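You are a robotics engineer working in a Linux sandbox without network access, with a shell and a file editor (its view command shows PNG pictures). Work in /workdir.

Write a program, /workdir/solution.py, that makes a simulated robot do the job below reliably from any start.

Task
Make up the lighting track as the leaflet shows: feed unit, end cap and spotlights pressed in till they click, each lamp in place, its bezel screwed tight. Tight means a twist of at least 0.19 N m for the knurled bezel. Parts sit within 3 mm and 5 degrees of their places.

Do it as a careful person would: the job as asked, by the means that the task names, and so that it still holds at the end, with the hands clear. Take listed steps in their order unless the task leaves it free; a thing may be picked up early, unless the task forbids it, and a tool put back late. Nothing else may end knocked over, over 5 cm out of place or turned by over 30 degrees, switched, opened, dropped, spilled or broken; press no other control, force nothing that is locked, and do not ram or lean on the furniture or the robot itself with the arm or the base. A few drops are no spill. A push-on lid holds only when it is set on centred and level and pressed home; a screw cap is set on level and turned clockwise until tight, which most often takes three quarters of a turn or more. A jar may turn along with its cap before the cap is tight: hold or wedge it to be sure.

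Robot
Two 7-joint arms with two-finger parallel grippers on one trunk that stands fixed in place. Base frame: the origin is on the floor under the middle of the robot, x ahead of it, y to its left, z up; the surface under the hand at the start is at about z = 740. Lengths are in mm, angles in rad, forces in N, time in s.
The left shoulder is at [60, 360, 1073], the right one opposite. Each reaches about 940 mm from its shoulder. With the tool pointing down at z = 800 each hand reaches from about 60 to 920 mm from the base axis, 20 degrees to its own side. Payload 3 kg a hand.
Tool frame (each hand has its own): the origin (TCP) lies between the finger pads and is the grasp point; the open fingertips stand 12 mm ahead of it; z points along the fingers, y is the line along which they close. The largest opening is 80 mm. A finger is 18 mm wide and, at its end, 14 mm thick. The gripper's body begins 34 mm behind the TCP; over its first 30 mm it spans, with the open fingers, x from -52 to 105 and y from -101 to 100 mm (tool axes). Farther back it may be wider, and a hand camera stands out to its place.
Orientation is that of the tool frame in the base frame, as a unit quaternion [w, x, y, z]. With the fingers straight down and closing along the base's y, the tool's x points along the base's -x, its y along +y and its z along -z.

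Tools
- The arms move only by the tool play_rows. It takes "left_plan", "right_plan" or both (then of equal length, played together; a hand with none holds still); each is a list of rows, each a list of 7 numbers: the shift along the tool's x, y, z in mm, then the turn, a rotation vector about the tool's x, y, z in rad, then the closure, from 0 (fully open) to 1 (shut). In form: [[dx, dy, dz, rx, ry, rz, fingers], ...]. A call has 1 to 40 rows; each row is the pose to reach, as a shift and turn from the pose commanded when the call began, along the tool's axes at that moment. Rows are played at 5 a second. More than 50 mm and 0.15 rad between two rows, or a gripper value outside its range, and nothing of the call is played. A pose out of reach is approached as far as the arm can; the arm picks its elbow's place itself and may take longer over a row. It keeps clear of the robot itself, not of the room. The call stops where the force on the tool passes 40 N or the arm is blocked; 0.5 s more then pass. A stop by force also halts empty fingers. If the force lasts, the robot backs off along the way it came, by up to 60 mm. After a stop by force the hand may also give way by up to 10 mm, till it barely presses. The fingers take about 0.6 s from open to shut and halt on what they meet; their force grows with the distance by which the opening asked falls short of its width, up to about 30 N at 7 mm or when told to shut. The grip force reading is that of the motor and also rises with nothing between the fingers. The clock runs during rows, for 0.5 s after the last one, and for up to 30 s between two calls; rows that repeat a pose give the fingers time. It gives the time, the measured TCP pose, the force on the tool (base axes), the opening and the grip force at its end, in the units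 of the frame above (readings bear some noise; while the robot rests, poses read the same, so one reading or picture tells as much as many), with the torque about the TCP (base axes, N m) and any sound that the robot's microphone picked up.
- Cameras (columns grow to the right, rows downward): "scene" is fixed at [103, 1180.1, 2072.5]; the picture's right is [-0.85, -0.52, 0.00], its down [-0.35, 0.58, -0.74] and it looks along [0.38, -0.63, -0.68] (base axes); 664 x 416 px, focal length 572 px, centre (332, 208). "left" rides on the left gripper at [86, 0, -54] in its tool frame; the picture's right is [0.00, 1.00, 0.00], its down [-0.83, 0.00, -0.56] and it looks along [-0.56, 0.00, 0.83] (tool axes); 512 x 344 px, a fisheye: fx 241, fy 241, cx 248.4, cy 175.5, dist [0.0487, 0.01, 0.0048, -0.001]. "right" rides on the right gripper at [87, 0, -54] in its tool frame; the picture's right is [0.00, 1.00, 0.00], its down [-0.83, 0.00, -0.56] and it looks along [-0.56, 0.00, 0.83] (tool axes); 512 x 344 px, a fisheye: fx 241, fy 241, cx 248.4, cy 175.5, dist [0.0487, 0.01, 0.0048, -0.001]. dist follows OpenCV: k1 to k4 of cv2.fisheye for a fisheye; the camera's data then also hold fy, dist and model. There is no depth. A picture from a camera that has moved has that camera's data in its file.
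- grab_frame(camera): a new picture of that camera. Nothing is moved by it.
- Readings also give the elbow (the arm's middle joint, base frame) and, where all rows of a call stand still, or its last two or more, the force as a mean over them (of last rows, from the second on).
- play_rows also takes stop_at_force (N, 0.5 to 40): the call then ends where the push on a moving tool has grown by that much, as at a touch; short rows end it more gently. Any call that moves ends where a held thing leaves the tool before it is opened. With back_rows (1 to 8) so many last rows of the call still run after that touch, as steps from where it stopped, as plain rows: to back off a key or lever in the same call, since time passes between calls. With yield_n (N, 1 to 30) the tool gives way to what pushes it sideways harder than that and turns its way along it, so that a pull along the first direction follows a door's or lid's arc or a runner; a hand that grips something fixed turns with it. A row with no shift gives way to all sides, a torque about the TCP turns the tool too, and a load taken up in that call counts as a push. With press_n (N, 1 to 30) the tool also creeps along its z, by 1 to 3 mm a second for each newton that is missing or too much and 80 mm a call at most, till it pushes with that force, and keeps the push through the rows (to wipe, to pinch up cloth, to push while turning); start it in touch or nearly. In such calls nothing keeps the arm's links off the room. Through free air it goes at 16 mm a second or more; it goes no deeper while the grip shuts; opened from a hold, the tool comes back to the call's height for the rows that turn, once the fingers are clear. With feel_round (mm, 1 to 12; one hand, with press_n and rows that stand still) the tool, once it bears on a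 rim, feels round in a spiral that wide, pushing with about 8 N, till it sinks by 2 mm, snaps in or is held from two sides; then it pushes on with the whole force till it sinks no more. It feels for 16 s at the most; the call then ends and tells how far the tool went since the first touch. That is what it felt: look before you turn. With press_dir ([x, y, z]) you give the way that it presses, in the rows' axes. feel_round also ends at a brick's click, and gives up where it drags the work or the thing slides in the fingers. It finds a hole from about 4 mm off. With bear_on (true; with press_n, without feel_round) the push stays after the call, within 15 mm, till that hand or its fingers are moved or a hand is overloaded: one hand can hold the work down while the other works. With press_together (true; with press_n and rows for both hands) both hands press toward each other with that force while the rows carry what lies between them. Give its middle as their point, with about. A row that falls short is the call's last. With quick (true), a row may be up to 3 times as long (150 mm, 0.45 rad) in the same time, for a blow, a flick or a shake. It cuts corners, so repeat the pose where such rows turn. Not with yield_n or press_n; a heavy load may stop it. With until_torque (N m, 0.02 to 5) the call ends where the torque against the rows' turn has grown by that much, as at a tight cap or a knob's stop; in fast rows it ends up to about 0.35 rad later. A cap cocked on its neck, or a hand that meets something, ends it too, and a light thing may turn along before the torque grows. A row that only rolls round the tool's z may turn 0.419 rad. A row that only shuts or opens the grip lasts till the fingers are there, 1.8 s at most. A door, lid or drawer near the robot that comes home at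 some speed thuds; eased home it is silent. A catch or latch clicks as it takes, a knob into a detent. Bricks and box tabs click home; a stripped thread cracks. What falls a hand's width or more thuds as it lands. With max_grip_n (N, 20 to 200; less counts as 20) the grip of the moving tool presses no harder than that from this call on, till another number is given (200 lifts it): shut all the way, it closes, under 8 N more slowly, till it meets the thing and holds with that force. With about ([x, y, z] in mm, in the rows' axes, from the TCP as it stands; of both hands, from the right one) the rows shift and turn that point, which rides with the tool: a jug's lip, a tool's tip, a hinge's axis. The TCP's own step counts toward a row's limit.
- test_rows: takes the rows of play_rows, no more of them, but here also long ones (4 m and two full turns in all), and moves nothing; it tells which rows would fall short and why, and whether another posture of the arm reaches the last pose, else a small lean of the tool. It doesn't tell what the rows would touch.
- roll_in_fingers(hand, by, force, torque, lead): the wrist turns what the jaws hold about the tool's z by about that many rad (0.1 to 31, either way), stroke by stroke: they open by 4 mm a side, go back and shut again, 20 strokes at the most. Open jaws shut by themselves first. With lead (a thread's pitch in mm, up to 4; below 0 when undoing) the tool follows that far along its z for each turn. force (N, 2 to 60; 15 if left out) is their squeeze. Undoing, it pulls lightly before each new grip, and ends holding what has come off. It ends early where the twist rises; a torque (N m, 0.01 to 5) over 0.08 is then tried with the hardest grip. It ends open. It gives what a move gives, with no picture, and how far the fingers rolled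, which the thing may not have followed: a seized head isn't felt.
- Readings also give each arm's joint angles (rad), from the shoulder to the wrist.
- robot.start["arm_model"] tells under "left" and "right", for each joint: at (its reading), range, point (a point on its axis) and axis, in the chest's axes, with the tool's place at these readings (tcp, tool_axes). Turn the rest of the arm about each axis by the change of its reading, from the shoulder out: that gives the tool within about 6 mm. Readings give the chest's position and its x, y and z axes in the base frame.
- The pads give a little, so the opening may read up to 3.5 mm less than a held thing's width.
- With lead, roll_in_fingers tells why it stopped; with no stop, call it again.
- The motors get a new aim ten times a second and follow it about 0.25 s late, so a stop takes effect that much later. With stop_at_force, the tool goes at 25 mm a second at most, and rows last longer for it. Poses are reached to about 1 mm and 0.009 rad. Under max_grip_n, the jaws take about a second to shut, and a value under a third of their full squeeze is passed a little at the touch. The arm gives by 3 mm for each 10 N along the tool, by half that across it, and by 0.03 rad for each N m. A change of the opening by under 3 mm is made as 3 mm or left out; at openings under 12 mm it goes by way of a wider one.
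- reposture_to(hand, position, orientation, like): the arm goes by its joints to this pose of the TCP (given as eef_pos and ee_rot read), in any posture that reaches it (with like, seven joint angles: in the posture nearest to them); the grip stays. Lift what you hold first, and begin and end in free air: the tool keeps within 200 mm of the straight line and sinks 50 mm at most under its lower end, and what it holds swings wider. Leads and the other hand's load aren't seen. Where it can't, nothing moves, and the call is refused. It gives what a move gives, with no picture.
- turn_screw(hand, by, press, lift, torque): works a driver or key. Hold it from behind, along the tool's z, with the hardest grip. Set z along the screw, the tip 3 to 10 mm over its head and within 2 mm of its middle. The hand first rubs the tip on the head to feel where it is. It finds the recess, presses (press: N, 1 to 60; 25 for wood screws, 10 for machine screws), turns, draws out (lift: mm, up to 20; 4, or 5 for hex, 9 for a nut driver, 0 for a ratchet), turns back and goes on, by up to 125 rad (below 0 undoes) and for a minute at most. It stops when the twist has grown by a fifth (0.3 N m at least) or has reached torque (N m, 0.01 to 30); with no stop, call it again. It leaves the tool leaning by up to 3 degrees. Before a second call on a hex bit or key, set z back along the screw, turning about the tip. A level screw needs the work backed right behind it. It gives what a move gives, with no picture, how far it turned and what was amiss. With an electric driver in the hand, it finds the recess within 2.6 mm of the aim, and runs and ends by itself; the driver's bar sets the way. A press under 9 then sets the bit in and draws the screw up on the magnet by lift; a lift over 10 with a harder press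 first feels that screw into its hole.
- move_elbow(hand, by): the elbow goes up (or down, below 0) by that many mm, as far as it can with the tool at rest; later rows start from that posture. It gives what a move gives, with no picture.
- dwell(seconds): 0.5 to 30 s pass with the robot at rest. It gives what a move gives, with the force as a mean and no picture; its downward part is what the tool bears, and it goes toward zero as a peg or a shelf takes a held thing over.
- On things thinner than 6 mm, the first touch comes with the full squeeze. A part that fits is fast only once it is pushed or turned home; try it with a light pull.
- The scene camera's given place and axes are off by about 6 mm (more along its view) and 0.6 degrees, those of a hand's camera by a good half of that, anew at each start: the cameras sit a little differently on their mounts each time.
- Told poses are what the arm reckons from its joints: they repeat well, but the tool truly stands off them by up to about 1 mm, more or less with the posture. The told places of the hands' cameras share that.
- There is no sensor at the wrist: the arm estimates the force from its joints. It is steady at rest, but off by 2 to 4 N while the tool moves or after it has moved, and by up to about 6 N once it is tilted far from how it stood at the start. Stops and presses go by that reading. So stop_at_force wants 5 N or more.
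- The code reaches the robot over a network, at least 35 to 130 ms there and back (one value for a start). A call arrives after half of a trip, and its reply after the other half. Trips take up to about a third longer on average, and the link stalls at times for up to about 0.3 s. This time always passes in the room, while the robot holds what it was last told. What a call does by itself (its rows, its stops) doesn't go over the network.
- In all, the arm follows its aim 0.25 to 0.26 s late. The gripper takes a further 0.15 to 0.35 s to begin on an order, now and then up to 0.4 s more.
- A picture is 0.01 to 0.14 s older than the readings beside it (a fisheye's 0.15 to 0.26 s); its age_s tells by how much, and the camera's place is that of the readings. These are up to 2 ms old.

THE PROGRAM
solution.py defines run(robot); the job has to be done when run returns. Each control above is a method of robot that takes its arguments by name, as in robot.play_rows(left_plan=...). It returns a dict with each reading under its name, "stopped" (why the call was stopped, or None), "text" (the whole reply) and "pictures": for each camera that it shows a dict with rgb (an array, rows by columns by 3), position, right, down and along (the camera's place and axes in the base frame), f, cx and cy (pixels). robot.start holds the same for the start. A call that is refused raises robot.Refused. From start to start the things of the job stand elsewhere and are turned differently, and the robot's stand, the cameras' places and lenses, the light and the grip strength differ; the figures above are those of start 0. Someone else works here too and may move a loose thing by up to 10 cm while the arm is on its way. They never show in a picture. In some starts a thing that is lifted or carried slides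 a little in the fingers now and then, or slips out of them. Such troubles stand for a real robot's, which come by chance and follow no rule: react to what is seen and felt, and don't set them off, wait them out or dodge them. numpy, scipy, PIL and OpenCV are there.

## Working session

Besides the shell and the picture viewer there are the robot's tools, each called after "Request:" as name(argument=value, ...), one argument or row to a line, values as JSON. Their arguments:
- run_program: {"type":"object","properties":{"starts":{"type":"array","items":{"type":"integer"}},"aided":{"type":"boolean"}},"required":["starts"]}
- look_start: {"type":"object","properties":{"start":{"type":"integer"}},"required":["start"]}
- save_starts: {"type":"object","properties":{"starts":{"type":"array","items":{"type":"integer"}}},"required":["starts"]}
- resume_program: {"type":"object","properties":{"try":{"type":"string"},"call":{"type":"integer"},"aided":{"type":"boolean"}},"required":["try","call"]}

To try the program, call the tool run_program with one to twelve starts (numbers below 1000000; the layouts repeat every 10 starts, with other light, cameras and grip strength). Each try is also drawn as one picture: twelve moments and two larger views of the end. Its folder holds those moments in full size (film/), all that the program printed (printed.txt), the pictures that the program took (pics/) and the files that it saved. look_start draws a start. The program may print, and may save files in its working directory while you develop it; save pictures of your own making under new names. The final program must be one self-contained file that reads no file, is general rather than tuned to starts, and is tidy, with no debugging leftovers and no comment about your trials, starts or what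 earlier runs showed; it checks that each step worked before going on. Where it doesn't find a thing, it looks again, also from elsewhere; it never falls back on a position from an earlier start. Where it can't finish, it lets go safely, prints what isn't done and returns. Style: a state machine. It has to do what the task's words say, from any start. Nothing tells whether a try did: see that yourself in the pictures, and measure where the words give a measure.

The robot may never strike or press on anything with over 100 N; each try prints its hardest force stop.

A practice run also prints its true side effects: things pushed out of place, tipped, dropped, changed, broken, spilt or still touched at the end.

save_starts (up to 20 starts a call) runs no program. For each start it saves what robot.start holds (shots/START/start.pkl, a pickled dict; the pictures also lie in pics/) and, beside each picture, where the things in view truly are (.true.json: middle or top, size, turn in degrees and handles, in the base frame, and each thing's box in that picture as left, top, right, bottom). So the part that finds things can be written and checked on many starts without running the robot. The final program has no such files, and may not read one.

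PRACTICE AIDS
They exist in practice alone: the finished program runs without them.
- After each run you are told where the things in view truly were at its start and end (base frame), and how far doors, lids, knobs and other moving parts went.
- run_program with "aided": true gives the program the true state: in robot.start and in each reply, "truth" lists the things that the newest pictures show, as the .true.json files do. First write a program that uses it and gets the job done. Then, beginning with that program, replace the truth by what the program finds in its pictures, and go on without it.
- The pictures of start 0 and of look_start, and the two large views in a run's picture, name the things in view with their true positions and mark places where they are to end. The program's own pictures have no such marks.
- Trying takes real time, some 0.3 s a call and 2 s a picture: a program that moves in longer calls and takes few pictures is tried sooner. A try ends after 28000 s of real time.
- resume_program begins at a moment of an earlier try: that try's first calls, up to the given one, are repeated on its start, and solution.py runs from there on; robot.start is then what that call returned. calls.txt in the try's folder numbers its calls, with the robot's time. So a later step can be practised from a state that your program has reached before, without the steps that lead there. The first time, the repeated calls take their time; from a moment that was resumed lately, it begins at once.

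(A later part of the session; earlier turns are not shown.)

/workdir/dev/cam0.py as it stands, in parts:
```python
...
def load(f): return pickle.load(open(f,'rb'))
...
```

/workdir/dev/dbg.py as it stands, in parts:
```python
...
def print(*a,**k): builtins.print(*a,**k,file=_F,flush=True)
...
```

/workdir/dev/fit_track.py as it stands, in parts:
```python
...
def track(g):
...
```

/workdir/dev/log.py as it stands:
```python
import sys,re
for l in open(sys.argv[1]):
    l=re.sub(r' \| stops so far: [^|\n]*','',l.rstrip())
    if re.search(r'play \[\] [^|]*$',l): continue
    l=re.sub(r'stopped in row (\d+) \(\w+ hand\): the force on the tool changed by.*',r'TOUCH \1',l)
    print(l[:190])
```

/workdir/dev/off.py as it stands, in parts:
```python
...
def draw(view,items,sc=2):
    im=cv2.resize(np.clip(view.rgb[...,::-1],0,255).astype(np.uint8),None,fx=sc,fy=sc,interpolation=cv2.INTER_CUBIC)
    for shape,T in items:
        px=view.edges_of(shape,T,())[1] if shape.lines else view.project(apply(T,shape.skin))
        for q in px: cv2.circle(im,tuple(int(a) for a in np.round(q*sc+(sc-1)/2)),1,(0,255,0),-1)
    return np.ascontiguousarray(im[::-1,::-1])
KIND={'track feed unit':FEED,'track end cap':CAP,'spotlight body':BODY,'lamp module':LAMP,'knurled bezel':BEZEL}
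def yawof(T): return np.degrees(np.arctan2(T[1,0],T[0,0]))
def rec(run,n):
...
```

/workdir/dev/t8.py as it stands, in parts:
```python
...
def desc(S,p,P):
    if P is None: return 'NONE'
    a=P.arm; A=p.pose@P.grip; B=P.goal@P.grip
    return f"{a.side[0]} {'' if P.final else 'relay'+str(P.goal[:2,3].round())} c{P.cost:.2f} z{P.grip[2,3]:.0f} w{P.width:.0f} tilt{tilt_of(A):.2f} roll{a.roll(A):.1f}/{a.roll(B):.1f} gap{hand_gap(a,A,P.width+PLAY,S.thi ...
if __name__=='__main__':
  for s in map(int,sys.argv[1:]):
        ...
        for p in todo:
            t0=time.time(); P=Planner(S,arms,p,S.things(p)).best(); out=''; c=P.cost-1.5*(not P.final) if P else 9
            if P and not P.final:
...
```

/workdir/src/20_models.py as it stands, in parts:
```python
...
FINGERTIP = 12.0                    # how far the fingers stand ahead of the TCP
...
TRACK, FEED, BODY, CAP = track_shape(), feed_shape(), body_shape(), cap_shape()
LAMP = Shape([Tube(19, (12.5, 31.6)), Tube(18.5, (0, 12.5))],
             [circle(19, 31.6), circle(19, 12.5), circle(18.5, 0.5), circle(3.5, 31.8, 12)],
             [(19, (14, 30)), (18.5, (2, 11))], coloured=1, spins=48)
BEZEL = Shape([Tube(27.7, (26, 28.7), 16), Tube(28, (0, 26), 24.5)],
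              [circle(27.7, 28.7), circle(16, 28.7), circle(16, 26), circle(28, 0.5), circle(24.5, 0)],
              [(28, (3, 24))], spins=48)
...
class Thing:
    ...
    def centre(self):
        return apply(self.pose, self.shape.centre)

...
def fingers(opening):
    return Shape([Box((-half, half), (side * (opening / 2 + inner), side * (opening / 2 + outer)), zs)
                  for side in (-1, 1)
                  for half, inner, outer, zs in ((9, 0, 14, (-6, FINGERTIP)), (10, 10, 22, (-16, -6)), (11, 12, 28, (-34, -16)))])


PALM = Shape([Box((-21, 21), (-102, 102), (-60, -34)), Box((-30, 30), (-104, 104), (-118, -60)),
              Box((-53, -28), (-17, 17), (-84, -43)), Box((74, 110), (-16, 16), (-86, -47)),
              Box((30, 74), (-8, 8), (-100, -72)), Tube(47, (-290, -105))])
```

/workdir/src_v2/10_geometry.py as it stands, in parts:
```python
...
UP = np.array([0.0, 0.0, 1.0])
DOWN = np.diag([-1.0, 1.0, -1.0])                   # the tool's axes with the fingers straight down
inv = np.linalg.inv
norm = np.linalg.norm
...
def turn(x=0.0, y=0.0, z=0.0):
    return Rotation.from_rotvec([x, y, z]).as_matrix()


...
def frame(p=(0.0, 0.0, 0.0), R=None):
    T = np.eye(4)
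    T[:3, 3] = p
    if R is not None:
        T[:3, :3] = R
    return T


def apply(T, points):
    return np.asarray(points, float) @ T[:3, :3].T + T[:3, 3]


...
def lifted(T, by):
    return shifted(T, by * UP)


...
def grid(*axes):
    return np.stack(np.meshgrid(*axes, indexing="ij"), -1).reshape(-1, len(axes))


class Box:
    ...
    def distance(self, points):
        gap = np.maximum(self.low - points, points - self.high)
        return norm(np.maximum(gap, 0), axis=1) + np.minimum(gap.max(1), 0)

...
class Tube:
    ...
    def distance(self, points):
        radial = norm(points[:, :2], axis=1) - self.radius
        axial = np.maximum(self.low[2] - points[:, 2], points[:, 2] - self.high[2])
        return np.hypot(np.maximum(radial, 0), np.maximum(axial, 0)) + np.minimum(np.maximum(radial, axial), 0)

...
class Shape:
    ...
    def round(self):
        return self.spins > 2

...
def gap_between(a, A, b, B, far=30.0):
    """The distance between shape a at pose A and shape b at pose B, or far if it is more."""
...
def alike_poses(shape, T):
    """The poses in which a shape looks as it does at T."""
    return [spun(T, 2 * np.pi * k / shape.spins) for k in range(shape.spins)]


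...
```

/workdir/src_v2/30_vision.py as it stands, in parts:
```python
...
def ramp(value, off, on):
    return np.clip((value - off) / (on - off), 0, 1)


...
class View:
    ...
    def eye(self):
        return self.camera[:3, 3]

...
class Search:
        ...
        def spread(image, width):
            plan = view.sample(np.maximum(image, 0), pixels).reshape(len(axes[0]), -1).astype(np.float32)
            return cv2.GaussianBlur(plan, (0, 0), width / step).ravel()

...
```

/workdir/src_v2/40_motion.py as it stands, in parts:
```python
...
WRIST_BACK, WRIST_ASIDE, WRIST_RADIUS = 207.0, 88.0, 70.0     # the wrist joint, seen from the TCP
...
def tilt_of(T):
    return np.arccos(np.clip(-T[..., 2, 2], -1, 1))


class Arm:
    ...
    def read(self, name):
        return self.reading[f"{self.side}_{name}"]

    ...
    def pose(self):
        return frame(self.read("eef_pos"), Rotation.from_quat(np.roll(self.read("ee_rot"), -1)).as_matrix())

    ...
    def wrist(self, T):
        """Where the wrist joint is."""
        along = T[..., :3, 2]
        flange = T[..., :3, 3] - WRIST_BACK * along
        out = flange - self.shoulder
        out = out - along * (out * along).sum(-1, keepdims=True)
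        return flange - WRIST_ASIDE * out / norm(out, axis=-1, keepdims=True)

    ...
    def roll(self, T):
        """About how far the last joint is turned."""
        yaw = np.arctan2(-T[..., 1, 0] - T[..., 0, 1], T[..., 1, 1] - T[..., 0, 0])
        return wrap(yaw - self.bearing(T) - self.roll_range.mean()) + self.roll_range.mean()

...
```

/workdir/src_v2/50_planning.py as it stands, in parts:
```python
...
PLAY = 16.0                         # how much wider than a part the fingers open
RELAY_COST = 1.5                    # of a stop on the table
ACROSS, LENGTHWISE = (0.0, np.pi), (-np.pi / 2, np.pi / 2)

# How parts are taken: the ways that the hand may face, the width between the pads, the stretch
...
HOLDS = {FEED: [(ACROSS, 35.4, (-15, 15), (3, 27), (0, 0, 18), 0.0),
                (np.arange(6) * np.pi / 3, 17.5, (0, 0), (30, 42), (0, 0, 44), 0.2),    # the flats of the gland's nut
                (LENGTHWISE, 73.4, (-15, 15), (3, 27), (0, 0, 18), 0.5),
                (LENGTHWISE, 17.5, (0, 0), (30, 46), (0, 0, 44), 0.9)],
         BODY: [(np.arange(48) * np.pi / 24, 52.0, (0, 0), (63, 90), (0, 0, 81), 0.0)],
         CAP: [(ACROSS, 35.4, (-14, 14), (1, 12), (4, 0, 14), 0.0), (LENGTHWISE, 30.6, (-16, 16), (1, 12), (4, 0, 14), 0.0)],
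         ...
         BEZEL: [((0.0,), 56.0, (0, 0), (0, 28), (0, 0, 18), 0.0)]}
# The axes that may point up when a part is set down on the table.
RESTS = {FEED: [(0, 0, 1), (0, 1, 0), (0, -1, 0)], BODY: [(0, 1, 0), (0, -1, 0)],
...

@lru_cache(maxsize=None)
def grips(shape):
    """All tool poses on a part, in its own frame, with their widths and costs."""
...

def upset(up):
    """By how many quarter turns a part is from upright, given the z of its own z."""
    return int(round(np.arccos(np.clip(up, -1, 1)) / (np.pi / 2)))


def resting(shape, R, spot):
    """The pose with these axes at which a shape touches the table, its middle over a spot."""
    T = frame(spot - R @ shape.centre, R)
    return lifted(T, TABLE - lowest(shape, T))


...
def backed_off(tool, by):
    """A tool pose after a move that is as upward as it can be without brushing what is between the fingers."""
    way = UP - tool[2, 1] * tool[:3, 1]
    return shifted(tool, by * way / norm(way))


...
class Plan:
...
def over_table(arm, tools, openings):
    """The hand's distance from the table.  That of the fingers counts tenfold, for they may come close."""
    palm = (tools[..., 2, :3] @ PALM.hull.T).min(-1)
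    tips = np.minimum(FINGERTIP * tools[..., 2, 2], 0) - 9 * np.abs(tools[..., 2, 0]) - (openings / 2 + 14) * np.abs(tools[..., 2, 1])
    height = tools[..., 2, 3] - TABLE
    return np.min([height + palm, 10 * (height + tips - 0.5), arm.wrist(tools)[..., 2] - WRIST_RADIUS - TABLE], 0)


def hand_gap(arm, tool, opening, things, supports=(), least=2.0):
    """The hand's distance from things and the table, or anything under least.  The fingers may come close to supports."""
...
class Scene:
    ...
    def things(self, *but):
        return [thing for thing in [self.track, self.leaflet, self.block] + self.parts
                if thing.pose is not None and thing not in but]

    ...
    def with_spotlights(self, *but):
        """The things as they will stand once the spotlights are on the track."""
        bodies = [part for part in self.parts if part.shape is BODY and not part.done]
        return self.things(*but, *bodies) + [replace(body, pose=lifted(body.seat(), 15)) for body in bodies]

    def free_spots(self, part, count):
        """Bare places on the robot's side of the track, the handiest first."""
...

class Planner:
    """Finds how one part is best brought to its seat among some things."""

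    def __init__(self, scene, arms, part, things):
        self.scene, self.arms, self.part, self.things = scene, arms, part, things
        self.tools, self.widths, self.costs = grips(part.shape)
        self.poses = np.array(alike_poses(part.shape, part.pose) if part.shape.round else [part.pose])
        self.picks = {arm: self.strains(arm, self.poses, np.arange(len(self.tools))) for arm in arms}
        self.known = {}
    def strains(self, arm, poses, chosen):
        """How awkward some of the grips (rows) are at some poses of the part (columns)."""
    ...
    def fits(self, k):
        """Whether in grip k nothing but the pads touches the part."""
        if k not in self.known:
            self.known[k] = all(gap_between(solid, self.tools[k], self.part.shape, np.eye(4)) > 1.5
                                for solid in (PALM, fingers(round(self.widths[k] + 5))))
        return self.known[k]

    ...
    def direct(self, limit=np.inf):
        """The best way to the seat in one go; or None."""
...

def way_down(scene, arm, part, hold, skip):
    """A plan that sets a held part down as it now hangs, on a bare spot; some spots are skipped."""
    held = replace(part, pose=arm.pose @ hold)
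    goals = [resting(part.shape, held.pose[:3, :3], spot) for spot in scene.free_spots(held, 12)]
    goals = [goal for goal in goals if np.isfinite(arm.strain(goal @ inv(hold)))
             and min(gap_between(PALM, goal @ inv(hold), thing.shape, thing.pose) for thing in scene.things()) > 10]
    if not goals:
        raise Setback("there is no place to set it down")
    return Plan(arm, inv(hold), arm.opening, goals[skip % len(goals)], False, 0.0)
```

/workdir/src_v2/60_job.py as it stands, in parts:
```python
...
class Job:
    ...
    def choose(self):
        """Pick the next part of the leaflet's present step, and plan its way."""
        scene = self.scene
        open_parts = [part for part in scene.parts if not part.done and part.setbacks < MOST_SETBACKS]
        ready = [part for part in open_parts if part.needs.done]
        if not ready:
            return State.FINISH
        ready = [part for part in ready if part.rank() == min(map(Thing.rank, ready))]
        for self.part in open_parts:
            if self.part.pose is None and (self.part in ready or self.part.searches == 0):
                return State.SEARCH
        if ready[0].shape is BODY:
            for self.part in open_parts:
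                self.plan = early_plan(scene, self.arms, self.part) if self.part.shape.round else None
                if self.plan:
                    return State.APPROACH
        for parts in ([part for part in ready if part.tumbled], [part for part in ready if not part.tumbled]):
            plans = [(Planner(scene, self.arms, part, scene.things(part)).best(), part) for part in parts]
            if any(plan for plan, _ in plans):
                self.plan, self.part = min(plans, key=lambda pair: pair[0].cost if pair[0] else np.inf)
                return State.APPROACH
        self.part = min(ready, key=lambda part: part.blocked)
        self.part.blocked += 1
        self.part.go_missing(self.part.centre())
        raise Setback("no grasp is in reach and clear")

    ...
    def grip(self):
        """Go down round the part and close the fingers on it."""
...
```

```bash
cd /workdir && export OMP_NUM_THREADS=1 OPENBLAS_NUM_THREADS=1 && cat > dev/t21.py <<'EOF'
exec(open('/workdir/dev/off.py').read())
class Rb: pass
rb=Rb(); rb.start=pickle.load(open('/workdir/shots/38/start.pkl','rb')); arms=[Arm(rb,h) for h in('left','right')]
v,r,S=rec('016_start38',83)
ims=[]
for n in (74,75,76,77):
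    v,r2,_=rec('016_start38',n); ims.append(draw(v,[],1))
cv2.imwrite('/workdir/v/a.png',np.vstack([np.hstack(ims[:2]),np.hstack(ims[2:])]))
for t in S.things(): print(t.name,t.pose[:3,3],t.done,np.round(t.pose[:3,2],2),np.round(t.pose[:3,0],2))
print([t for t in r2['truth'] if t['name'] not in KIND])
EOF
python3 dev/t21.py
```

```text
track [724.98 149.44 740.25] True [-0.  0.  1.] [-0. -1.  0.]
leaflet [1033.   70.  740.] False [0.45 0.13 0.88] [ 0.28 -0.96  0.  ]
block [785.27 438.11 740.  ] False [0. 0. 1.] [0.36 0.93 0.  ]
feed unit [725.27 304.65 776.12] True [0. 0. 1.] [-0.01 -1.    0.  ]
end cap [723.73 -34.68 775.74] True [-0.    0.01  1.  ] [-0.   -1.    0.01]
black spotlight [725.98 214.98 775.89] True [-0. -0.  1.] [-0. -1. -0.]
white spotlight [725.42 124.31 776.04] True [-0.  0.  1.] [-0. -1.  0.]
gold spotlight [869.46 332.94 764.42] False [ 0.23 -0.97  0.  ] [-0.92 -0.22  0.33]
orange lamp [ 680.82 -198.42  740.  ] False [0. 0. 1.] [1. 0. 0.]
pink lamp [ 658.41 -285.51  740.  ] False [0. 0. 1.] [1. 0. 0.]
green lamp [ 608.64 -132.95  740.  ] False [0. 0. 1.] [1. 0. 0.]
black bezel [ 907.05 -147.79  740.  ] False [0. 0. 1.] [1. 0. 0.]
white bezel [ 799.91 -228.03  740.  ] False [0. 0. 1.] [1. 0. 0.]
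gold bezel [792.52 -98.65 740.  ] False [0. 0. 1.] [1. 0. 0.]
[{'name': 'slotted block', 'centre': [784.0, 440.0, 751.0], 'size': [190.0, 144.0, 22.0], 'yaw': -111.0, 'tilt': 0, 'foot_top_z': [740.0, 762.0]}, {'name': 'leaflet', 'centre': [1130.0, 92.0, 873.0], 'size': [420.0, 193.0, 265.0], 'yaw': -74.0, 'tilt': 0, 'foot_top_z': [740.0, 1005.0]}]
```

View /workdir/v/a.png

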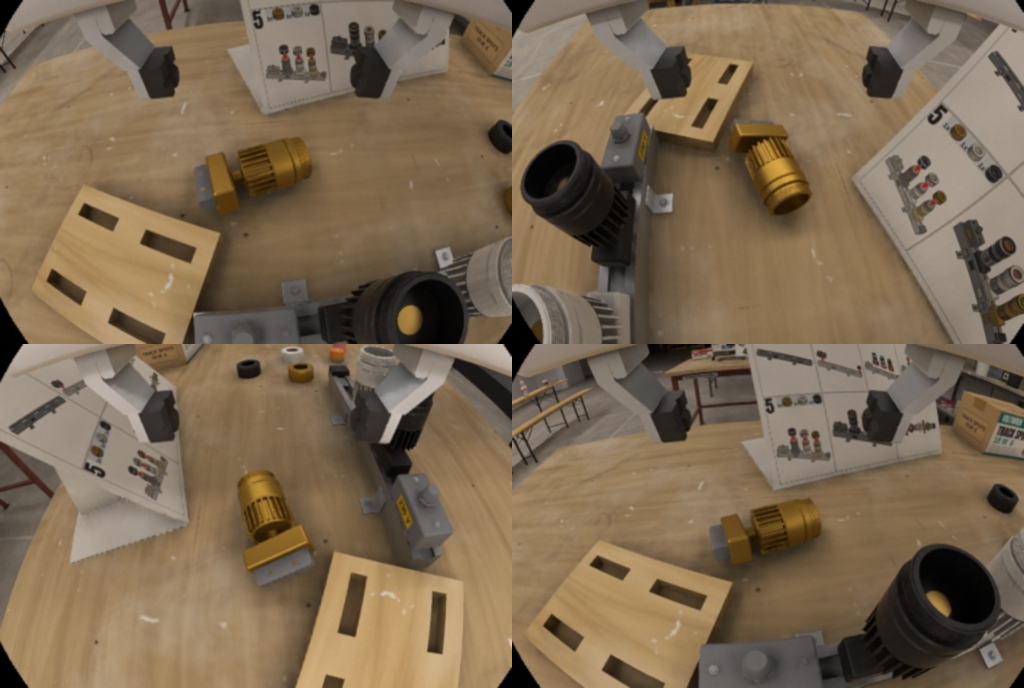

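```bash
cd /workdir && export OMP_NUM_THREADS=1 OPENBLAS_NUM_THREADS=1 && cat > dev/t21.py <<'EOF'
exec(open('/workdir/dev/off.py').read())
class Rb: pass
rb=Rb(); rb.start=pickle.load(open('/workdir/shots/38/start.pkl','rb')); arms=[Arm(rb,h) for h in('left','right')]
v,r,S=rec('016_start38',83)
P=next(p for p in S.parts if p.name=='gold spotlight')
pl=Planner(S,arms,P,S.things(P))
a=arms[0]; st=pl.picks[a][:,0]; ok=np.nonzero(np.isfinite(st))[0]; print(len(st),len(ok))
res=[]
for k in ok[np.argsort(st[ok]+pl.costs[ok])][:3000:10]:
    T=P.pose@pl.tools[k]
    g={t.name:round(min(gap_between(PALM,T,t.shape,t.pose),gap_between(fingers(68),T,t.shape,t.pose),t.shape.distance(t.pose,a.wrist(T)[None])[0]-WRIST_RADIUS)) for t in S.things(P)}
    res.append((min(g.values()),min(g,key=g.get),round(st[k],2),np.round(T[:3,2],2),pl.fits(k),round(norm(a.wrist(T)-a.shoulder))))
for x in sorted(res,key=lambda x:-x[0])[:12]: print(x)
print(len(S.free_spots(P,3)),S.free_spots(P,3))
EOF
python3 dev/t21.py
```

```text
125904 360
(17, 'black spotlight', np.float64(0.71), array([ 0.22, -0.11, -0.97]), True, 706)
(16, 'black spotlight', np.float64(0.91), array([ 0.23, -0.19, -0.95]), True, 709)
(16, 'black spotlight', np.float64(0.87), array([ 0.22, -0.11, -0.97]), True, 709)
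(16, 'black spotlight', np.float64(0.7), array([ 0.22, -0.11, -0.97]), True, 705)
(16, 'black spotlight', np.float64(0.91), array([ 0.24, -0.26, -0.93]), True, 706)
(16, 'black spotlight', np.float64(1.06), array([ 0.2 , -0.04, -0.98]), True, 712)
(16, 'black spotlight', np.float64(0.8), array([ 0.2 , -0.04, -0.98]), True, 709)
(15, 'black spotlight', np.float64(1.13), array([ 0.24, -0.26, -0.93]), False, 710)
(14, 'block', np.float64(0.86), array([ 0.24, -0.26, -0.93]), True, 703)
(13, 'block', np.float64(1.06), array([ 0.26, -0.34, -0.91]), False, 708)
(9, 'black spotlight', np.float64(0.78), array([ 0.36, -0.24, -0.9 ]), True, 684)
(9, 'block', np.float64(0.95), array([ 0.26, -0.34, -0.91]), True, 699)
3 [array([520., 120., 755.]), array([520., 180., 755.]), array([520.,  60., 755.])]
```

```bash
cd /workdir && export OMP_NUM_THREADS=1 OPENBLAS_NUM_THREADS=1 && for s in 26 36; do python3 dev/log.py runs/016_start$s/log.txt | grep -v "fit calib" | cut -c1-190 | head -32; done; ls /tmp/*.pkl; cat dev/drops.py
```

```text
  survey #0
feed unit: no grasp is in reach and clear
  recover #30
  search #30
    examine feed unit v14-17 near[576. 600. 765.] q0.84 [567.7 597.8 778.5] err[0.7 0.8 0.5] yaw0.1 tilt0.2/0 cpu26
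feed unit: no grasp is in reach and clear
  recover #41
  search #41
    examine feed unit v19-22 near[576. 600. 765.] q0.84 [567.6 597.7 778.3] err[0.6 0.7 0.3] yaw-0.1 tilt0.3/0 cpu29
APPROACH end cap #52 t202.7 left seat at[672.5 125.2 755. ] c0.13 z14 w30.6 tilt0.00/0.00 roll0.7/0.3 up1.00/1.00 cpu160
    judge end cap v23 q0.87 d[2.3 5.5 0. ] err[ 0.3 -0.  -0.2] yaw0.1 tilt0.0/0
  grip #55
    #57 l play [8.0] z768.8 F[-1.1, 1.0, 3.1] Mz0.13 w47.1 g0.0
    width 30.0 force 44.1 hold[-0.1  4.  13.9]
  carry #58
  insert #59
    held v24 q0.75 d[-1.   0.4  1.3] rot[ 0.6  2.4 -0.3] err[ 1.1  0.7 -1.8] yaw-0.4 tilt2.2/0
    fit insert v24 q0.92 d[-0.6  0.2 -0.4] rot[-0. -0. -0.] at[725.  350.4 739.2]
    #62 l play [6.0] z790.2 F[-2.2, 2.0, 5.1] Mz0.17 w30.0 g44.5
  press #62
    #63 l play [26.0] z788.7 F[-1.7, 2.8, 5.9] Mz0.08 w30.0 g43.9 | heard: snap | TOUCH 10
  check #64
    fit check v25 q0.92 d[ 0.2  0.4 -1.7] rot[-0.   0.1  0.2] err[ 0.2  0.8 -1.2] yaw0.3 tilt0.3/0
APPROACH gold bezel #66 t256.4 left [540.1 240. ] at[900.  194.1 740. ] c3.21 z20 w56.0 tilt0.39/0.40 roll0.1/-0.0 up1.00/1.00 cpu201
    judge gold bezel v26 q0.89 d[3.6 3.3 0. ] err[-0.3  0.4  0.4] tilt0.0/0
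  grip #69
    #71 l play [8.0] z760.9 F[-1.3, -1.8, 0.8] Mz0.25 w71.8 g0.1
    width 54.0 force 43.9 hold[ 3.4 -0.1 21.3]
  carry #72
  set_down #73
    held v27 q0.89 d[0.4 0.6 0.4] rot[ 0.1  0.1 -0. ] err[ 0.2  0.7 -0.9] tilt0.4/0
    #75 l play [6.0] z761.0 F[-1.3, -0.1, 1.4] Mz0.17 w54.0 g44.2 | TOUCH 25
  survey #0
APPROACH feed unit #30 t90.9 left [500.1 420. ] at[570.1 601.4 762. ] c3.68 z46 w17.5 tilt0.16/0.16 roll-0.5/0.4 up1.00/1.00 cpu56
    judge feed unit v13 q0.80 d[-2.2 -3.7  0. ] err[0.8 0.8 0. ] yaw-0.4 tilt0.0/0
  grip #33
    #35 l play [8.0] z808.6 F[1.6, -1.0, 0.0] Mz0.03 w33.8 g0.1
    width 17.2 force 33.2 hold[ 2.3 -0.  46.8]
  carry #36
    #37 l play [] z847.8 F[0.9, -0.8, 0.1] Mz0.01 w0.0 g25.5 | stopped in row 13 (left hand): the held thing left the tool; the commanded pose is now the measured one
feed unit: it has slipped out of the fingers
  recover #37
  search #39
    examine feed unit v15-18 near[808. 204. 765.] q0.23 [719.8 221.2 920.4] err[ 168.8 -220.8  162.4] yaw0.7 tilt134.9/90 cpu23
    examine feed unit v19-22 near[540. 440. 765.] q0.80 [552.8 443.  758.5] err[1.8 1.  0.5] yaw0.7 tilt89.5/90 cpu23
APPROACH feed unit #59 t212.1 left [544. 380.] at[536.9 444.2 758.3] c8.15 z18 w73.4 tilt0.01/0.00 roll-0.2/-0.0 up0.01/0.00 cpu676
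    judge feed unit v23 q0.75 d[-0.1  0.5  0. ] err[1.7 1.  0.5] yaw-0.8 tilt89.5/90
  grip #62
    #64 l play [8.0] z758.4 F[2.1, 0.0, 0.3] Mz0.15 w79.5 g0.0
    width 73.7 force 33.0 hold[17.6  0.1  0. ]
  carry #65
  set_down #66
    held v24 q0.72 d[-3.2 -0.1 -8. ] rot[-0.3 22.  -1. ] err[3.4 0.1 2.5] yaw0.2 tilt111.8/90
    #68 l play [6.0] z762.6 F[1.9, -0.4, 2.2] Mz0.12 w73.7 g32.9 | TOUCH 22
    #69 l play [6.0] z762.8 F[2.5, -0.9, 1.3] Mz-0.01 w73.7 g32.9 | TOUCH 3
  search #71
    examine feed unit v26-29 near[768. 620. 765.] q0.33 [834.9 599.4 904.2] err[271.9 220.4 146.2] yaw-27.3 tilt105.4/90 cpu22
    examine feed unit v30-33 near[804. 164. 765.] q0.29 [720.1 196.2 921.7] err[ 157.1 -182.8  163.7] yaw-23.5 tilt101.3/90 cpu19
    examine feed unit v34-37 near[561.2 379.8 765. ] q0.79 [564.6 379.6 758.2] err[1.6 0.6 0.2] yaw0.1 tilt90.1/90 cpu20
APPROACH feed unit #100 t378.6 left [560.1 380. ] at[548.7 380.1 758.2] c6.09 z26 w73.4 tilt0.94/0.63 roll-0.1/-0.0 up-0.00/1.00 cpu815
    judge feed unit v38 q0.76 d[0.3 0.7 0. ] err[1.9 1.1 0.2] yaw-0.6 tilt90.1/90
  grip #103
    #105 l play [8.0] z770.6 F[0.3, 1.9, 1.5] Mz-0.12 w80.0 g0.1
    width 73.5 force 33.1 hold[ 4.9 -0.1 28. ]
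/tmp/ra.pkl
/tmp/rb.pkl
exec(open('/workdir/dev/off.py').read())
import re
def drops(pat='015_start*'):
    out=[]
    for f in sorted(glob.glob(f'/workdir/runs/{pat}/log.txt')):
        run=f.split('/')[-2]
        for l in open(f):
            m=re.match(r'DROP (\w+ \w+) from \[(.*?)\] to \[(.*?)\] tilt (\d+) yaw (\S+) .*views (\d+)',l)
            if not m: continue
            n=int(m[6]); ns=[n,n+1]
            while os.path.exists(p:=f'/workdir/runs/{run}/v{ns[-1]+1:03d}.pkl') and pickle.load(open(p,'rb'))['state']=='drop2': ns.append(ns[-1]+1)
            out.append(dict(run=run,name=m[1],at=np.array(m[2].split(),float),c=np.array(m[3].split(),float),tilt=int(m[4]),yaw=float(m[5]),ns=ns))
    return [d for d in out if d['c'][2]>700]
```

```bash
cd /workdir && export OMP_NUM_THREADS=1 OPENBLAS_NUM_THREADS=1 && cat > dev/t22.py <<'EOF'
exec(open('/workdir/dev/off.py').read())
v,r,S=rec('016_start36',13)
for t in S.things(): print(t.name,t.pose[:3,3],round(yawof(t.pose)))
ims=[draw(v,[],2)]
cv2.imwrite('/workdir/v/a.png',np.hstack(ims))
EOF
python3 dev/t22.py
```

```text
track [725.45 350.54 740.88] -90
leaflet [1008.  224.  740.] -98
block [631.71 616.56 740.  ] 57
feed unit [570.08 601.44 762.  ] 57
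end cap [676.3  134.19 755.  ] -69
black spotlight [694.3  633.18 762.  ] 56
white spotlight [623.   680.26 762.  ] 56
gold spotlight [641.47 552.18 762.  ] 57
orange lamp [645.34  20.04 740.  ] 0
pink lamp [664.1  -81.06 740.  ] 0
green lamp [587.58 104.42 740.  ] 0
black bezel [ 799.81 -110.15  740.  ] 0
white bezel [742.32  -7.73 740.  ] 0
gold bezel [902.12 201.86 740.  ] 0
```

View /workdir/v/a.png

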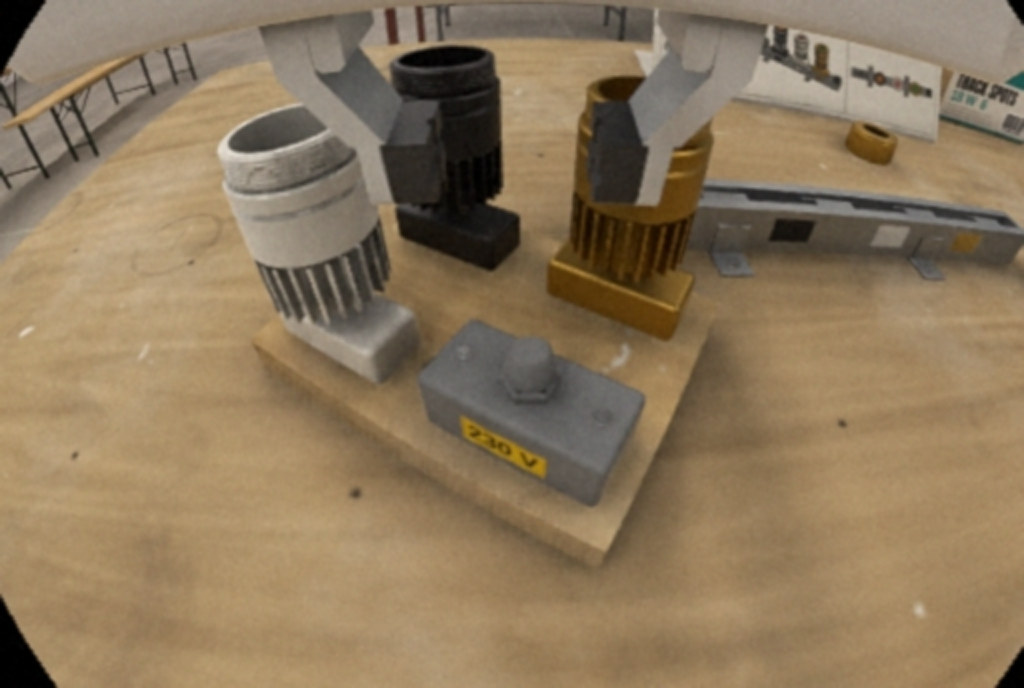

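```bash
cd /workdir && export OMP_NUM_THREADS=1 OPENBLAS_NUM_THREADS=1 && cat > dev/t22.py <<'EOF'
import re
src=open('/workdir/dev/t8.py').read().split("if __name__")[0]; exec(src)
exec(open('/workdir/src/50_planning.py').read().replace('+ 1500','+ 40000'))
rb=Rb(); rb.start=pickle.load(open('/workdir/shots/26/start.pkl','rb')); arms=[Arm(rb,h) for h in('left','right')]
v,r,S=rec('016_start26',19); P=r['P']; P.pose=frame((567.6,597.7,762),turn(z=np.radians(57)))
for sh in (FEED,BODY,CAP,LAMP,BEZEL): print(len(grips(sh)[0]))
t0=time.time(); pl=Planner(S,arms,P,S.things(P)); p=pl.direct(); print(desc(S,P,p),len(pl.known),time.time()-t0)
if p: print(p.grip, p.arm.roll(P.pose@p.grip))
print(arms[0].roll_range)
EOF
timeout 550 python3 dev/t22.py
```

```text
79922
125904
38488
7755
6680
NONE 17111 30.22973346710205
[-3.65  2.08]
```

```bash
cd /workdir && export OMP_NUM_THREADS=1 OPENBLAS_NUM_THREADS=1 && cat > dev/t22.py <<'EOF'
import re,collections
src=open('/workdir/dev/t8.py').read().split("if __name__")[0]; exec(src)
rb=Rb(); rb.start=pickle.load(open('/workdir/shots/26/start.pkl','rb')); arms=[Arm(rb,h) for h in('left','right')]
v,r,S=rec('016_start26',19); P=r['P']; P.pose=frame((567.6,597.7,762),turn(z=np.radians(57)))
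for t in S.things(P):
    if t.shape is BODY: print(t.name,apply(inv(P.pose),t.pose[:3,3]))
pl=Planner(S,arms,P,S.things(P)); a=arms[0]; st=pl.picks[a][:,0]; ok=np.nonzero(np.isfinite(st))[0]; print(len(ok))
seat=pl.strains(a,np.array(alike_poses(FEED,P.seat())),np.arange(len(st)))
B=collections.defaultdict(list)
near=[t for t in S.things(P) if t.shape is BODY or t is S.block]
for k in ok:
    g=pl.tools[k]; way=round(np.degrees(np.arctan2(-g[0,1],g[1,1]))); pitch=round(np.degrees(np.arctan2(g[:3,2]@np.cross(g[:3,1],UP),-g[2,2]))/4.5)
    if pitch%2: continue
    T=P.pose@g; gap=min(hand_gap(a,T,spread(pl.widths[k]),near,[S.block],-50),hand_gap(a,backed_off(T,25),spread(pl.widths[k]),near,[S.block],-50))
    if gap>-3 and pl.fits(k): B[(pl.widths[k],way,pitch*4.5)].append((round(gap,1),round(pl.costs[k],2),g[:3,3].round(),seat[k].round(2)))
for key in sorted(B): print(key,*max(B[key],key=lambda x:x[0]))
EOF
timeout 570 python3 dev/t22.py
```

```text
black spotlight [ 87.93 -87.45   0.  ]
white spotlight [87.4  -2.87  0.  ]
gold spotlight [-11.53 -89.24   0.  ]
17119
(np.float64(17.5), -90, 45.0) -1.7 1.61 [-0. 10. 46.] [ inf 1.45]
(np.float64(17.5), -90, 54.0) -0.4 1.34 [-0.  8. 46.] [ inf 1.88]
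(np.float64(17.5), -60, -9.0) -2.5 0.84 [-3.  4. 49.] [0.47 0.21]
(np.float64(17.5), -60, 0.0) 2.5 0.74 [-3.  4. 46.] [0.29 0.04]
(np.float64(17.5), -60, 9.0) 11.8 0.86 [-4.  6. 46.] [0.47 0.22]
(np.float64(17.5), -60, 18.0) 18.3 0.86 [-4.  6. 46.] [0.7  0.45]
(np.float64(17.5), -60, 27.0) 22.0 0.81 [-3.  4. 46.] [1.13 0.74]
(np.float64(17.5), -60, 36.0) 28.2 0.81 [-3.  4. 46.] [ inf 1.07]
(np.float64(17.5), -60, 45.0) 26.5 0.74 [-1.  2. 49.] [ inf 1.45]
(np.float64(17.5), -60, 54.0) 9.6 0.81 [-1.  2. 49.] [ inf 1.89]
(np.float64(35.4), 180, -63.0) -2.5 0.29 [-12.   0.  26.] [inf 2.5]
(np.float64(73.4), -90, 45.0) -1.4 0.79 [-0. 12. 26.] [ inf 1.45]
```

```bash
cd /workdir && cp -r src src_v3 && python3 - <<'EOF'
s=open('src/50_planning.py').read()
a=s.index('@lru_cache(maxsize=None)\ndef grips'); b=s.index('def upset')
s=s[:a]+'''def pad_cost(under, full):
    """The cost of a pad's bearing on a face whose points are given in the tool frame; inf if it is too little."""
    borne = (np.abs(under[:, 0]) < 7.5) & (under[:, 2] > -5) & (under[:, 2] < FINGERTIP - 1.5)
    extent = np.ptp(full[borne], axis=0) if borne.any() else np.zeros(3)
    return 0.5 * ramp(extent.sum(), 11 + 0.3 * np.ptp(full[:, 0]), 4) if extent.max() >= 4 else np.inf


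@lru_cache(maxsize=None)
def grips(shape):
    """Tool poses on a part, in its own frame, with their widths and costs.

    For each pitch of the hand these are the best grip and some that give up part of it to keep
    the hand farther back or aside.
    """
    found = []
    shifts = grid(np.arange(-5, 6), [0], np.arange(-13, 5)) * (4.0 if shape is BODY else 2.5)
    pulls = np.vstack([weight * grid([-1, 0, 1], [0], [-1, 0]) for weight in (0.035, 0.15)])
    for ways, width, sides, heights, point, cost in HOLDS[shape]:
        face = grid(np.arange(sides[0], sides[1] + 1, 2), [0], np.arange(heights[0], heights[1] + 1) - point[2])
        for pitch in np.arange(-40, 40) * np.pi / 40:
            R = turn(y=pitch) @ DOWN
            costs = np.array([cost + 0.02 * norm(shift) + pad_cost((face - shift) @ R, face) for shift in shifts])
            for best in np.unique((costs - pulls @ (shifts @ R).T).argmin(1)):
                found += [(frame(point, turn(z=way)) @ frame(shifts[best], R), width, costs[best]) for way in ways]
    return tuple(map(np.array, zip(*found)))


@lru_cache(maxsize=None)
def grip_fits(shape, k):
    """Whether in grip k nothing but the pads touches the part."""
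    tools, widths, _ = grips(shape)
    return all(gap_between(solid, tools[k], shape, np.eye(4)) > 1.5 for solid in (PALM, fingers(round(widths[k] + 5))))


'''+s[b:]
a=s.index('class Planner:'); b=s.index('def way_down')
s=s[:a]+'''class Station:
    """A place where a part is taken or let go, in one of some poses.

    An option is an arm with a grip.  Its cost counts reach alone until it has been checked.
    """

    def __init__(self, arms, part, poses, things, supports=(), fee=0.0, extras=0.0):
        self.arms, self.part, self.poses = arms, part, np.array(poses)
        self.things, self.supports, self.fee = things, supports, fee
        self.tools, self.widths, _ = grips(part.shape)
        self.strains = np.vstack([self.reach(arm) + extras for arm in arms])
        self.costs = self.strains.min(1)
        self.chosen = {}                # the best pose for each option that has been checked

    def reach(self, arm):
        """How awkward each grip (rows) is at each pose (columns)."""
        usable = self.tools[:, :3, 2] @ self.poses[:, 2, :3].T < -0.45
        rows, columns = np.nonzero(usable)
        tools = self.poses[columns] @ self.tools[rows]
        costs = arm.strain(tools) + 0.01 * arm.strain(lifted(tools, 110))
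        for bad in self.part.bad_tools:
            costs += 1.5 * ((norm(tools[:, :3, :3] - bad[:3, :3], axis=(1, 2)) < 0.5)
                            & (norm(tools[:, :3, 3] - bad[:3, 3], axis=1) < 40))
        strains = np.full(usable.shape, np.inf, np.float32)
        strains[usable] = np.where(over_table(arm, tools, spread(self.widths[rows])) > 2, costs, np.inf)
        return strains

    def option(self, number):
        side, k = divmod(number, len(self.tools))
        return self.arms[side], k

    def check(self, number):
        """Add the cost of the open hand's nearness to things, here and just above; False if that is done already."""
        if number in self.chosen:
            return False
        arm, k = self.option(number)
        self.costs[number], self.chosen[number] = np.inf, None
        for strain, pose in sorted(zip(self.strains[number], self.poses), key=lambda pair: pair[0]):
            if strain >= self.costs[number]:
                break
            tool, opening = pose @ self.tools[k], spread(self.widths[k])
            gap = hand_gap(arm, tool, opening, self.things, self.supports)
            if gap > 2:
                gap = min(gap, hand_gap(arm, backed_off(tool, 25), opening, self.things, self.supports))
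            cost = strain + 2 * ramp(gap, 14, 2) ** 2
            if gap > 2 and cost < self.costs[number]:
                self.costs[number], self.chosen[number] = cost, pose
        return True


class Planner:
    """Finds the cheapest route of a part to its seat, with stops on the table where it needs another grasp."""

    def __init__(self, scene, arms, part, things=None):
        self.scene, self.arms, self.part = scene, arms, part
        shape, now = part.shape, scene.things(part)
        tools, _, costs = grips(shape)
        self.costs = np.tile(costs, len(arms)).astype(np.float32)
        later = scene.with_spotlights(part) if shape.round else now
        self.all_things = list({*now, *later})
        if shape.round:
            poses, goals = alike_poses(shape, part.pose), alike_poses(shape, lifted(part.seat(), 8))
            extras = np.where(tilt_of(tools) < 0.01, 0, np.inf)[:, None]
        else:
            poses, goals = [part.pose], alike_poses(shape, part.seat())
            extras = np.array([shape.spins > 1 and part.pose[2, 2] > 0.9 and goal[:3, 0] @ part.pose[:3, 0] < -0.5
                               for goal in goals]) * 2.0
        self.start = Station(arms, part, poses, things or now, [scene.block])
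        self.seat = Station(arms, part, goals, later, [part.host, part.needs], extras=extras)
        self.goals = [self.seat]

    def stops(self):
        """Places on the table where the part is no more upset than now."""
        part, along = self.part, self.scene.track.pose[:3, :3]
        for up, fee in RESTS[part.shape]:
            level = upset(up[2])
            R = turn(*np.cross(up, UP) * np.pi / 2) if level < 2 else turn(x=np.pi)
            yaws = np.arange(12) * np.pi / 6 if level == 1 or (level and part.shape is CAP) else [0.0]
            spots = self.scene.free_spots(part, 4 if level else 8) if level <= upset(part.pose[2, 2]) else []
            for rank, spot in enumerate(spots):
                for yaw in yaws:
                    poses = alike_poses(part.shape, resting(part.shape, turn(z=yaw) @ along @ R, spot))
                    yield Station(self.arms, part, poses, self.all_things, fee=RELAY_COST + fee + 0.05 * rank)

    def route(self, relayed):
        """What looks cheapest so far: its cost and its legs, each (from, to, the best few options)."""
        costs = np.array([goal.costs for goal in self.goals])
        fees = np.array([goal.fee for goal in self.goals], np.float32)
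        to_go = np.full(len(costs), np.inf, np.float32)     # from each goal on to the seat, which is the first
        for _ in range(MOST_STOPS):
            to_go[0] = 0
            held = self.costs + (costs + to_go[:, None]).min(0)
            to_go = fees + (costs + held).min(1)
        legs, total, here = [], None, self.start
        while here is not self.seat and total != np.inf:
            to_go[0] = np.inf if relayed and not legs else 0
            ways = here.costs + self.costs + costs + to_go[:, None]
            row = ways.min(1).argmin()
            options = np.argsort(ways[row])[:12]
            legs.append((here, self.goals[row], options[np.isfinite(ways[row, options])]))
            total, here = total or ways.min(), self.goals[row]
        return total, legs

    def solve(self, limit, relayed):
        """Check the options of what looks cheapest till it stays so; its first leg, or None if it is over the limit."""
        shape, news = self.part.shape, True
        while news:
            cost, legs = self.route(relayed)
            if cost >= limit:
                return None
            news = False
            for here, there, options in legs:
                for number in options:
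                    news |= here.check(number) or (here.costs[number] < np.inf and there.check(number))
                    if not grip_fits(shape, here.option(number)[1]):
                        self.costs[number], news = np.inf, True
        _, goal, (number, *_) = legs[0]
        arm, k = goal.option(number)
        turned = inv(self.part.pose) @ self.start.chosen[number]
        return Plan(arm, turned @ goal.tools[k], goal.widths[k], goal.chosen[number] @ inv(turned), goal is self.seat, cost)

    def best(self, limit=np.inf, relayed=False):
        """The first leg of the best route that costs less than a limit and, if relayed, has a stop; or None."""
        plan = self.solve(min(limit, RELAY_COST + 0.3), relayed)
        if not plan:
            self.goals = [self.seat, *self.stops()]
        return plan or self.solve(limit, relayed)


def early_plan(scene, arms, part):
    """A relay for a part that the spotlights will be in the way of; or None."""
    if part.pose is None or (part.reachable_at is not None and norm(part.reachable_at - part.centre()) < 10):
        return None
    plan, later = None, Planner(scene, arms, part, scene.with_spotlights(part)).best()
    if not later or later.cost > RELAY_COST + 0.9:
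        plan = Planner(scene, arms, part).best(later.cost - 0.6 if later else np.inf, relayed=True)
    if not plan:
        part.reachable_at = part.centre()
    return plan


'''+s[b:]
a=s.index('# The axes that may point up'); b=s.index('def pad_cost')
s=s[:a]+'''# The axes that may point up when a part is set down on the table, each with a cost for how easily it then moves.
RESTS = {FEED: [((0, 0, 1), 0.0), ((0, 1, 0), 0.0), ((0, -1, 0), 0.0)],
         BODY: [((0, 0, 1), 0.7), ((0, 1, 0), 0.0), ((0, -1, 0), 0.0)],
         CAP: [(up, 0.0) for up in ((0, 0, 1), (0, 1, 0), (0, -1, 0), (-1, 0, 0), (0, 0, -1))],
         LAMP: [((0, 0, 1), 0.0), ((1, 0, 0), 0.5), ((0, 0, -1), 0.0)],
         BEZEL: [((0, 0, 1), 0.0), ((1, 0, 0), 0.5), ((0, 0, -1), 0.0)]}


'''+s[b:]
s=s.replace("RELAY_COST = 1.5                    # of a stop on the table\n","RELAY_COST = 1.5                    # of a stop on the table\nMOST_STOPS = 3\n")
open('src/50_planning.py','w').write(s)
EOF
sed -i 's/Planner(S,arms,p,S.things(p))/Planner(S,arms,p)/g; s/Planner(S,arms,P,S.things(P))/Planner(S,arms,P)/g' dev/t8.py dev/t16.py
sed -i 's/Planner(scene, self.arms, part, scene.things(part))/Planner(scene, self.arms, part)/' src/60_job.py
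export OMP_NUM_THREADS=1 OPENBLAS_NUM_THREADS=1
cat > dev/t22.py <<'EOF'
src=open('/workdir/dev/t8.py').read().split("if __name__")[0]; exec(src)
for sh in (FEED,BODY,CAP,LAMP,BEZEL):
    t0=time.time(); g=grips(sh); print(len(g[0]),np.isfinite(g[2]).sum(),round(time.time()-t0,1))
rb=Rb(); rb.start=pickle.load(open('/workdir/shots/26/start.pkl','rb')); arms=[Arm(rb,h) for h in('left','right')]
v,r,S=rec('016_start26',19); P=r['P']; P.pose=frame((567.6,597.7,762),turn(z=np.radians(57)))
def go(S,P):
  for i in range(4):
    t0=time.time(); pl=Planner(S,arms,P); p=pl.best(); print(desc(S,P,p),len(pl.start.chosen),len(pl.seat.chosen),sum(len(g.chosen) for g in pl.goals[1:]),round(time.time()-t0,1),flush=True)
    if not p or p.final: break
    P.pose=p.goal
go(S,P)
v,r,S=rec('016_start38',83); go(S,next(p for p in S.parts if p.name=='gold spotlight'))
EOF
timeout 570 python3 dev/t22.py
```

```text
8766 8766 2.0
38016 38016 0.9
3132 3132 1.1
795 795 0.4
800 800 0.4
l relay[540. 380.] c4.20 z46 w18 tilt0.16 roll-0.5/0.5 gap12/30 1439 373 416 6.7
l  c1.30 z49 w18 tilt0.15 roll-0.6/-0.7 gap30/16 637 323 0 3.1
NONE 0 0 0 3.6
```

```bash
cd /workdir && export OMP_NUM_THREADS=1 OPENBLAS_NUM_THREADS=1
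cat > dev/t22.py <<'EOF'
src=open('/workdir/dev/t8.py').read().split("if __name__")[0]; exec(src)
rb=Rb(); rb.start=pickle.load(open('/workdir/shots/38/start.pkl','rb')); arms=[Arm(rb,h) for h in('left','right')]
v,r,S=rec('016_start38',83); P=next(p for p in S.parts if p.name=='gold spotlight')
pl=Planner(S,arms,P); st=list(pl.stops())
ok=np.isfinite(pl.start.costs); print(ok.sum(),np.isfinite(pl.seat.costs).sum(),len(st))
print([int((np.isfinite(s.costs)&ok).sum()) for s in st]); print([int((np.isfinite(s.costs)&np.isfinite(pl.seat.costs)).sum()) for s in st])
a=arms[0]
for k in np.nonzero(ok)[0][::8]:
    T=P.pose@pl.start.tools[k]; print(T[:3,2],T[:3,0],T[:3,3],a.roll(T).round(2),pl.start.tools[k][:3,2])
EOF
timeout 570 python3 dev/t22.py
```

```text
138 22626 104
[0, 0, 0, 0, 0, 0, 0, 0, 0, 0, 0, 0, 0, 0, 0, 0, 0, 0, 0, 0, 0, 0, 0, 0, 0, 0, 0, 0, 0, 0, 0, 0, 0, 0, 0, 0, 0, 0, 0, 0, 0, 0, 0, 0, 0, 0, 0, 0, 0, 0, 0, 0, 0, 0, 0, 0, 0, 0, 0, 0, 0, 0, 0, 0, 0, 0, 0, 0, 0, 0, 0, 0, 0, 0, 0, 0, 0, 0, 0, 0, 0, 0, 0, 0, 0, 0, 0, 0, 0, 0, 0, 0, 0, 0, 0, 0, 0, 0, 0, 0, 0, 0, 0, 0]
[22562, 22482, 22564, 22138, 19786, 15606, 12330, 22544, 1508, 1508, 1204, 754, 1140, 1484, 1014, 790, 762, 278, 728, 1508, 1508, 1508, 1364, 754, 976, 1296, 842, 754, 754, 342, 368, 1436, 1508, 1508, 1004, 754, 1264, 1396, 1230, 1020, 962, 554, 816, 1508, 1366, 1508, 1454, 776, 838, 972, 762, 754, 754, 636, 174, 922, 1024, 800, 772, 280, 744, 1528, 1528, 1528, 1260, 764, 1160, 1500, 852, 764, 764, 344, 372, 1456, 1528, 1528, 1388, 764, 982, 1302, 1234, 1038, 978, 556, 826, 1528, 1528, 1528, 1018, 764, 1272, 1406, 772, 764, 764, 648, 174, 930, 1388, 1528, 1480, 788, 848, 978]
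[ 0.28 -0.54 -0.79] [-0.08  0.81 -0.58] [882.9  269.36 772.5 ] -1.29 [-0.4   0.7   0.59]
[ 0.38 -0.45 -0.81] [-0.04  0.87 -0.5 ] [885.58 253.55 772.3 ] -1.3 [-0.52  0.68  0.52]
[ 0.28 -0.47 -0.84] [-0.1   0.85 -0.52] [885.28 265.78 764.66] -1.28 [-0.43  0.74  0.52]
[ 0.27 -0.41 -0.87] [-0.12  0.89 -0.45] [887.49 249.89 772.57] -1.25 [-0.45  0.77  0.45]
[ 0.27 -0.41 -0.87] [-0.12  0.89 -0.45] [888.03 254.1  764.7 ] -1.26 [-0.45  0.77  0.45]
[ 0.37 -0.31 -0.88] [-0.09  0.93 -0.37] [885.58 253.55 772.3 ] -1.27 [-0.56  0.73  0.38]
[ 0.24 -0.26 -0.93] [-0.16  0.94 -0.31] [881.98 273.25 772.49] -1.26 [-0.48  0.82  0.31]
[ 0.24 -0.26 -0.93] [-0.16  0.94 -0.31] [888.4  245.99 772.59] -1.23 [-0.48  0.82  0.31]
[ 0.23 -0.19 -0.95] [-0.18  0.96 -0.23] [882.9  269.36 772.5 ] -1.25 [-0.49  0.84  0.23]
[ 0.23 -0.19 -0.95] [-0.18  0.96 -0.23] [885.28 265.78 764.66] -1.25 [-0.49  0.84  0.23]
[ 0.34 -0.08 -0.94] [-0.18  0.97 -0.15] [882.83 265.23 772.25] -1.25 [-0.6   0.78  0.16]
[ 0.2  -0.04 -0.98] [-0.21  0.97 -0.08] [882.9  269.36 772.5 ] -1.24 [-0.5   0.86  0.08]
[ 0.31  0.07 -0.95] [-0.23  0.97 -0.  ] [881.   273.02 772.23] -1.23 [-0.61  0.79 -0.  ]
[ 0.29  0.14 -0.95] [-0.25  0.96  0.07] [886.5  249.66 772.31] -1.19 [-0.61  0.79 -0.08]
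[ 0.24  0.29 -0.92] [-0.29  0.93  0.22] [882.83 265.23 772.25] -1.19 [-0.59  0.77 -0.23]
[ 0.38 -0.64 -0.67] [-0.05 -0.74  0.67] [881.   273.02 772.23] 1.78 [-0.43  0.56  0.71]
[ 0.29 -0.76 -0.57] [-0.01 -0.6   0.8 ] [882.53 277.46 764.61] 1.81 [-0.29  0.51  0.81]
[ 0.29 -0.81 -0.51] [-0.04 -0.54  0.84] [881.98 273.25 772.49] 1.8 [-0.26  0.45  0.85]
```

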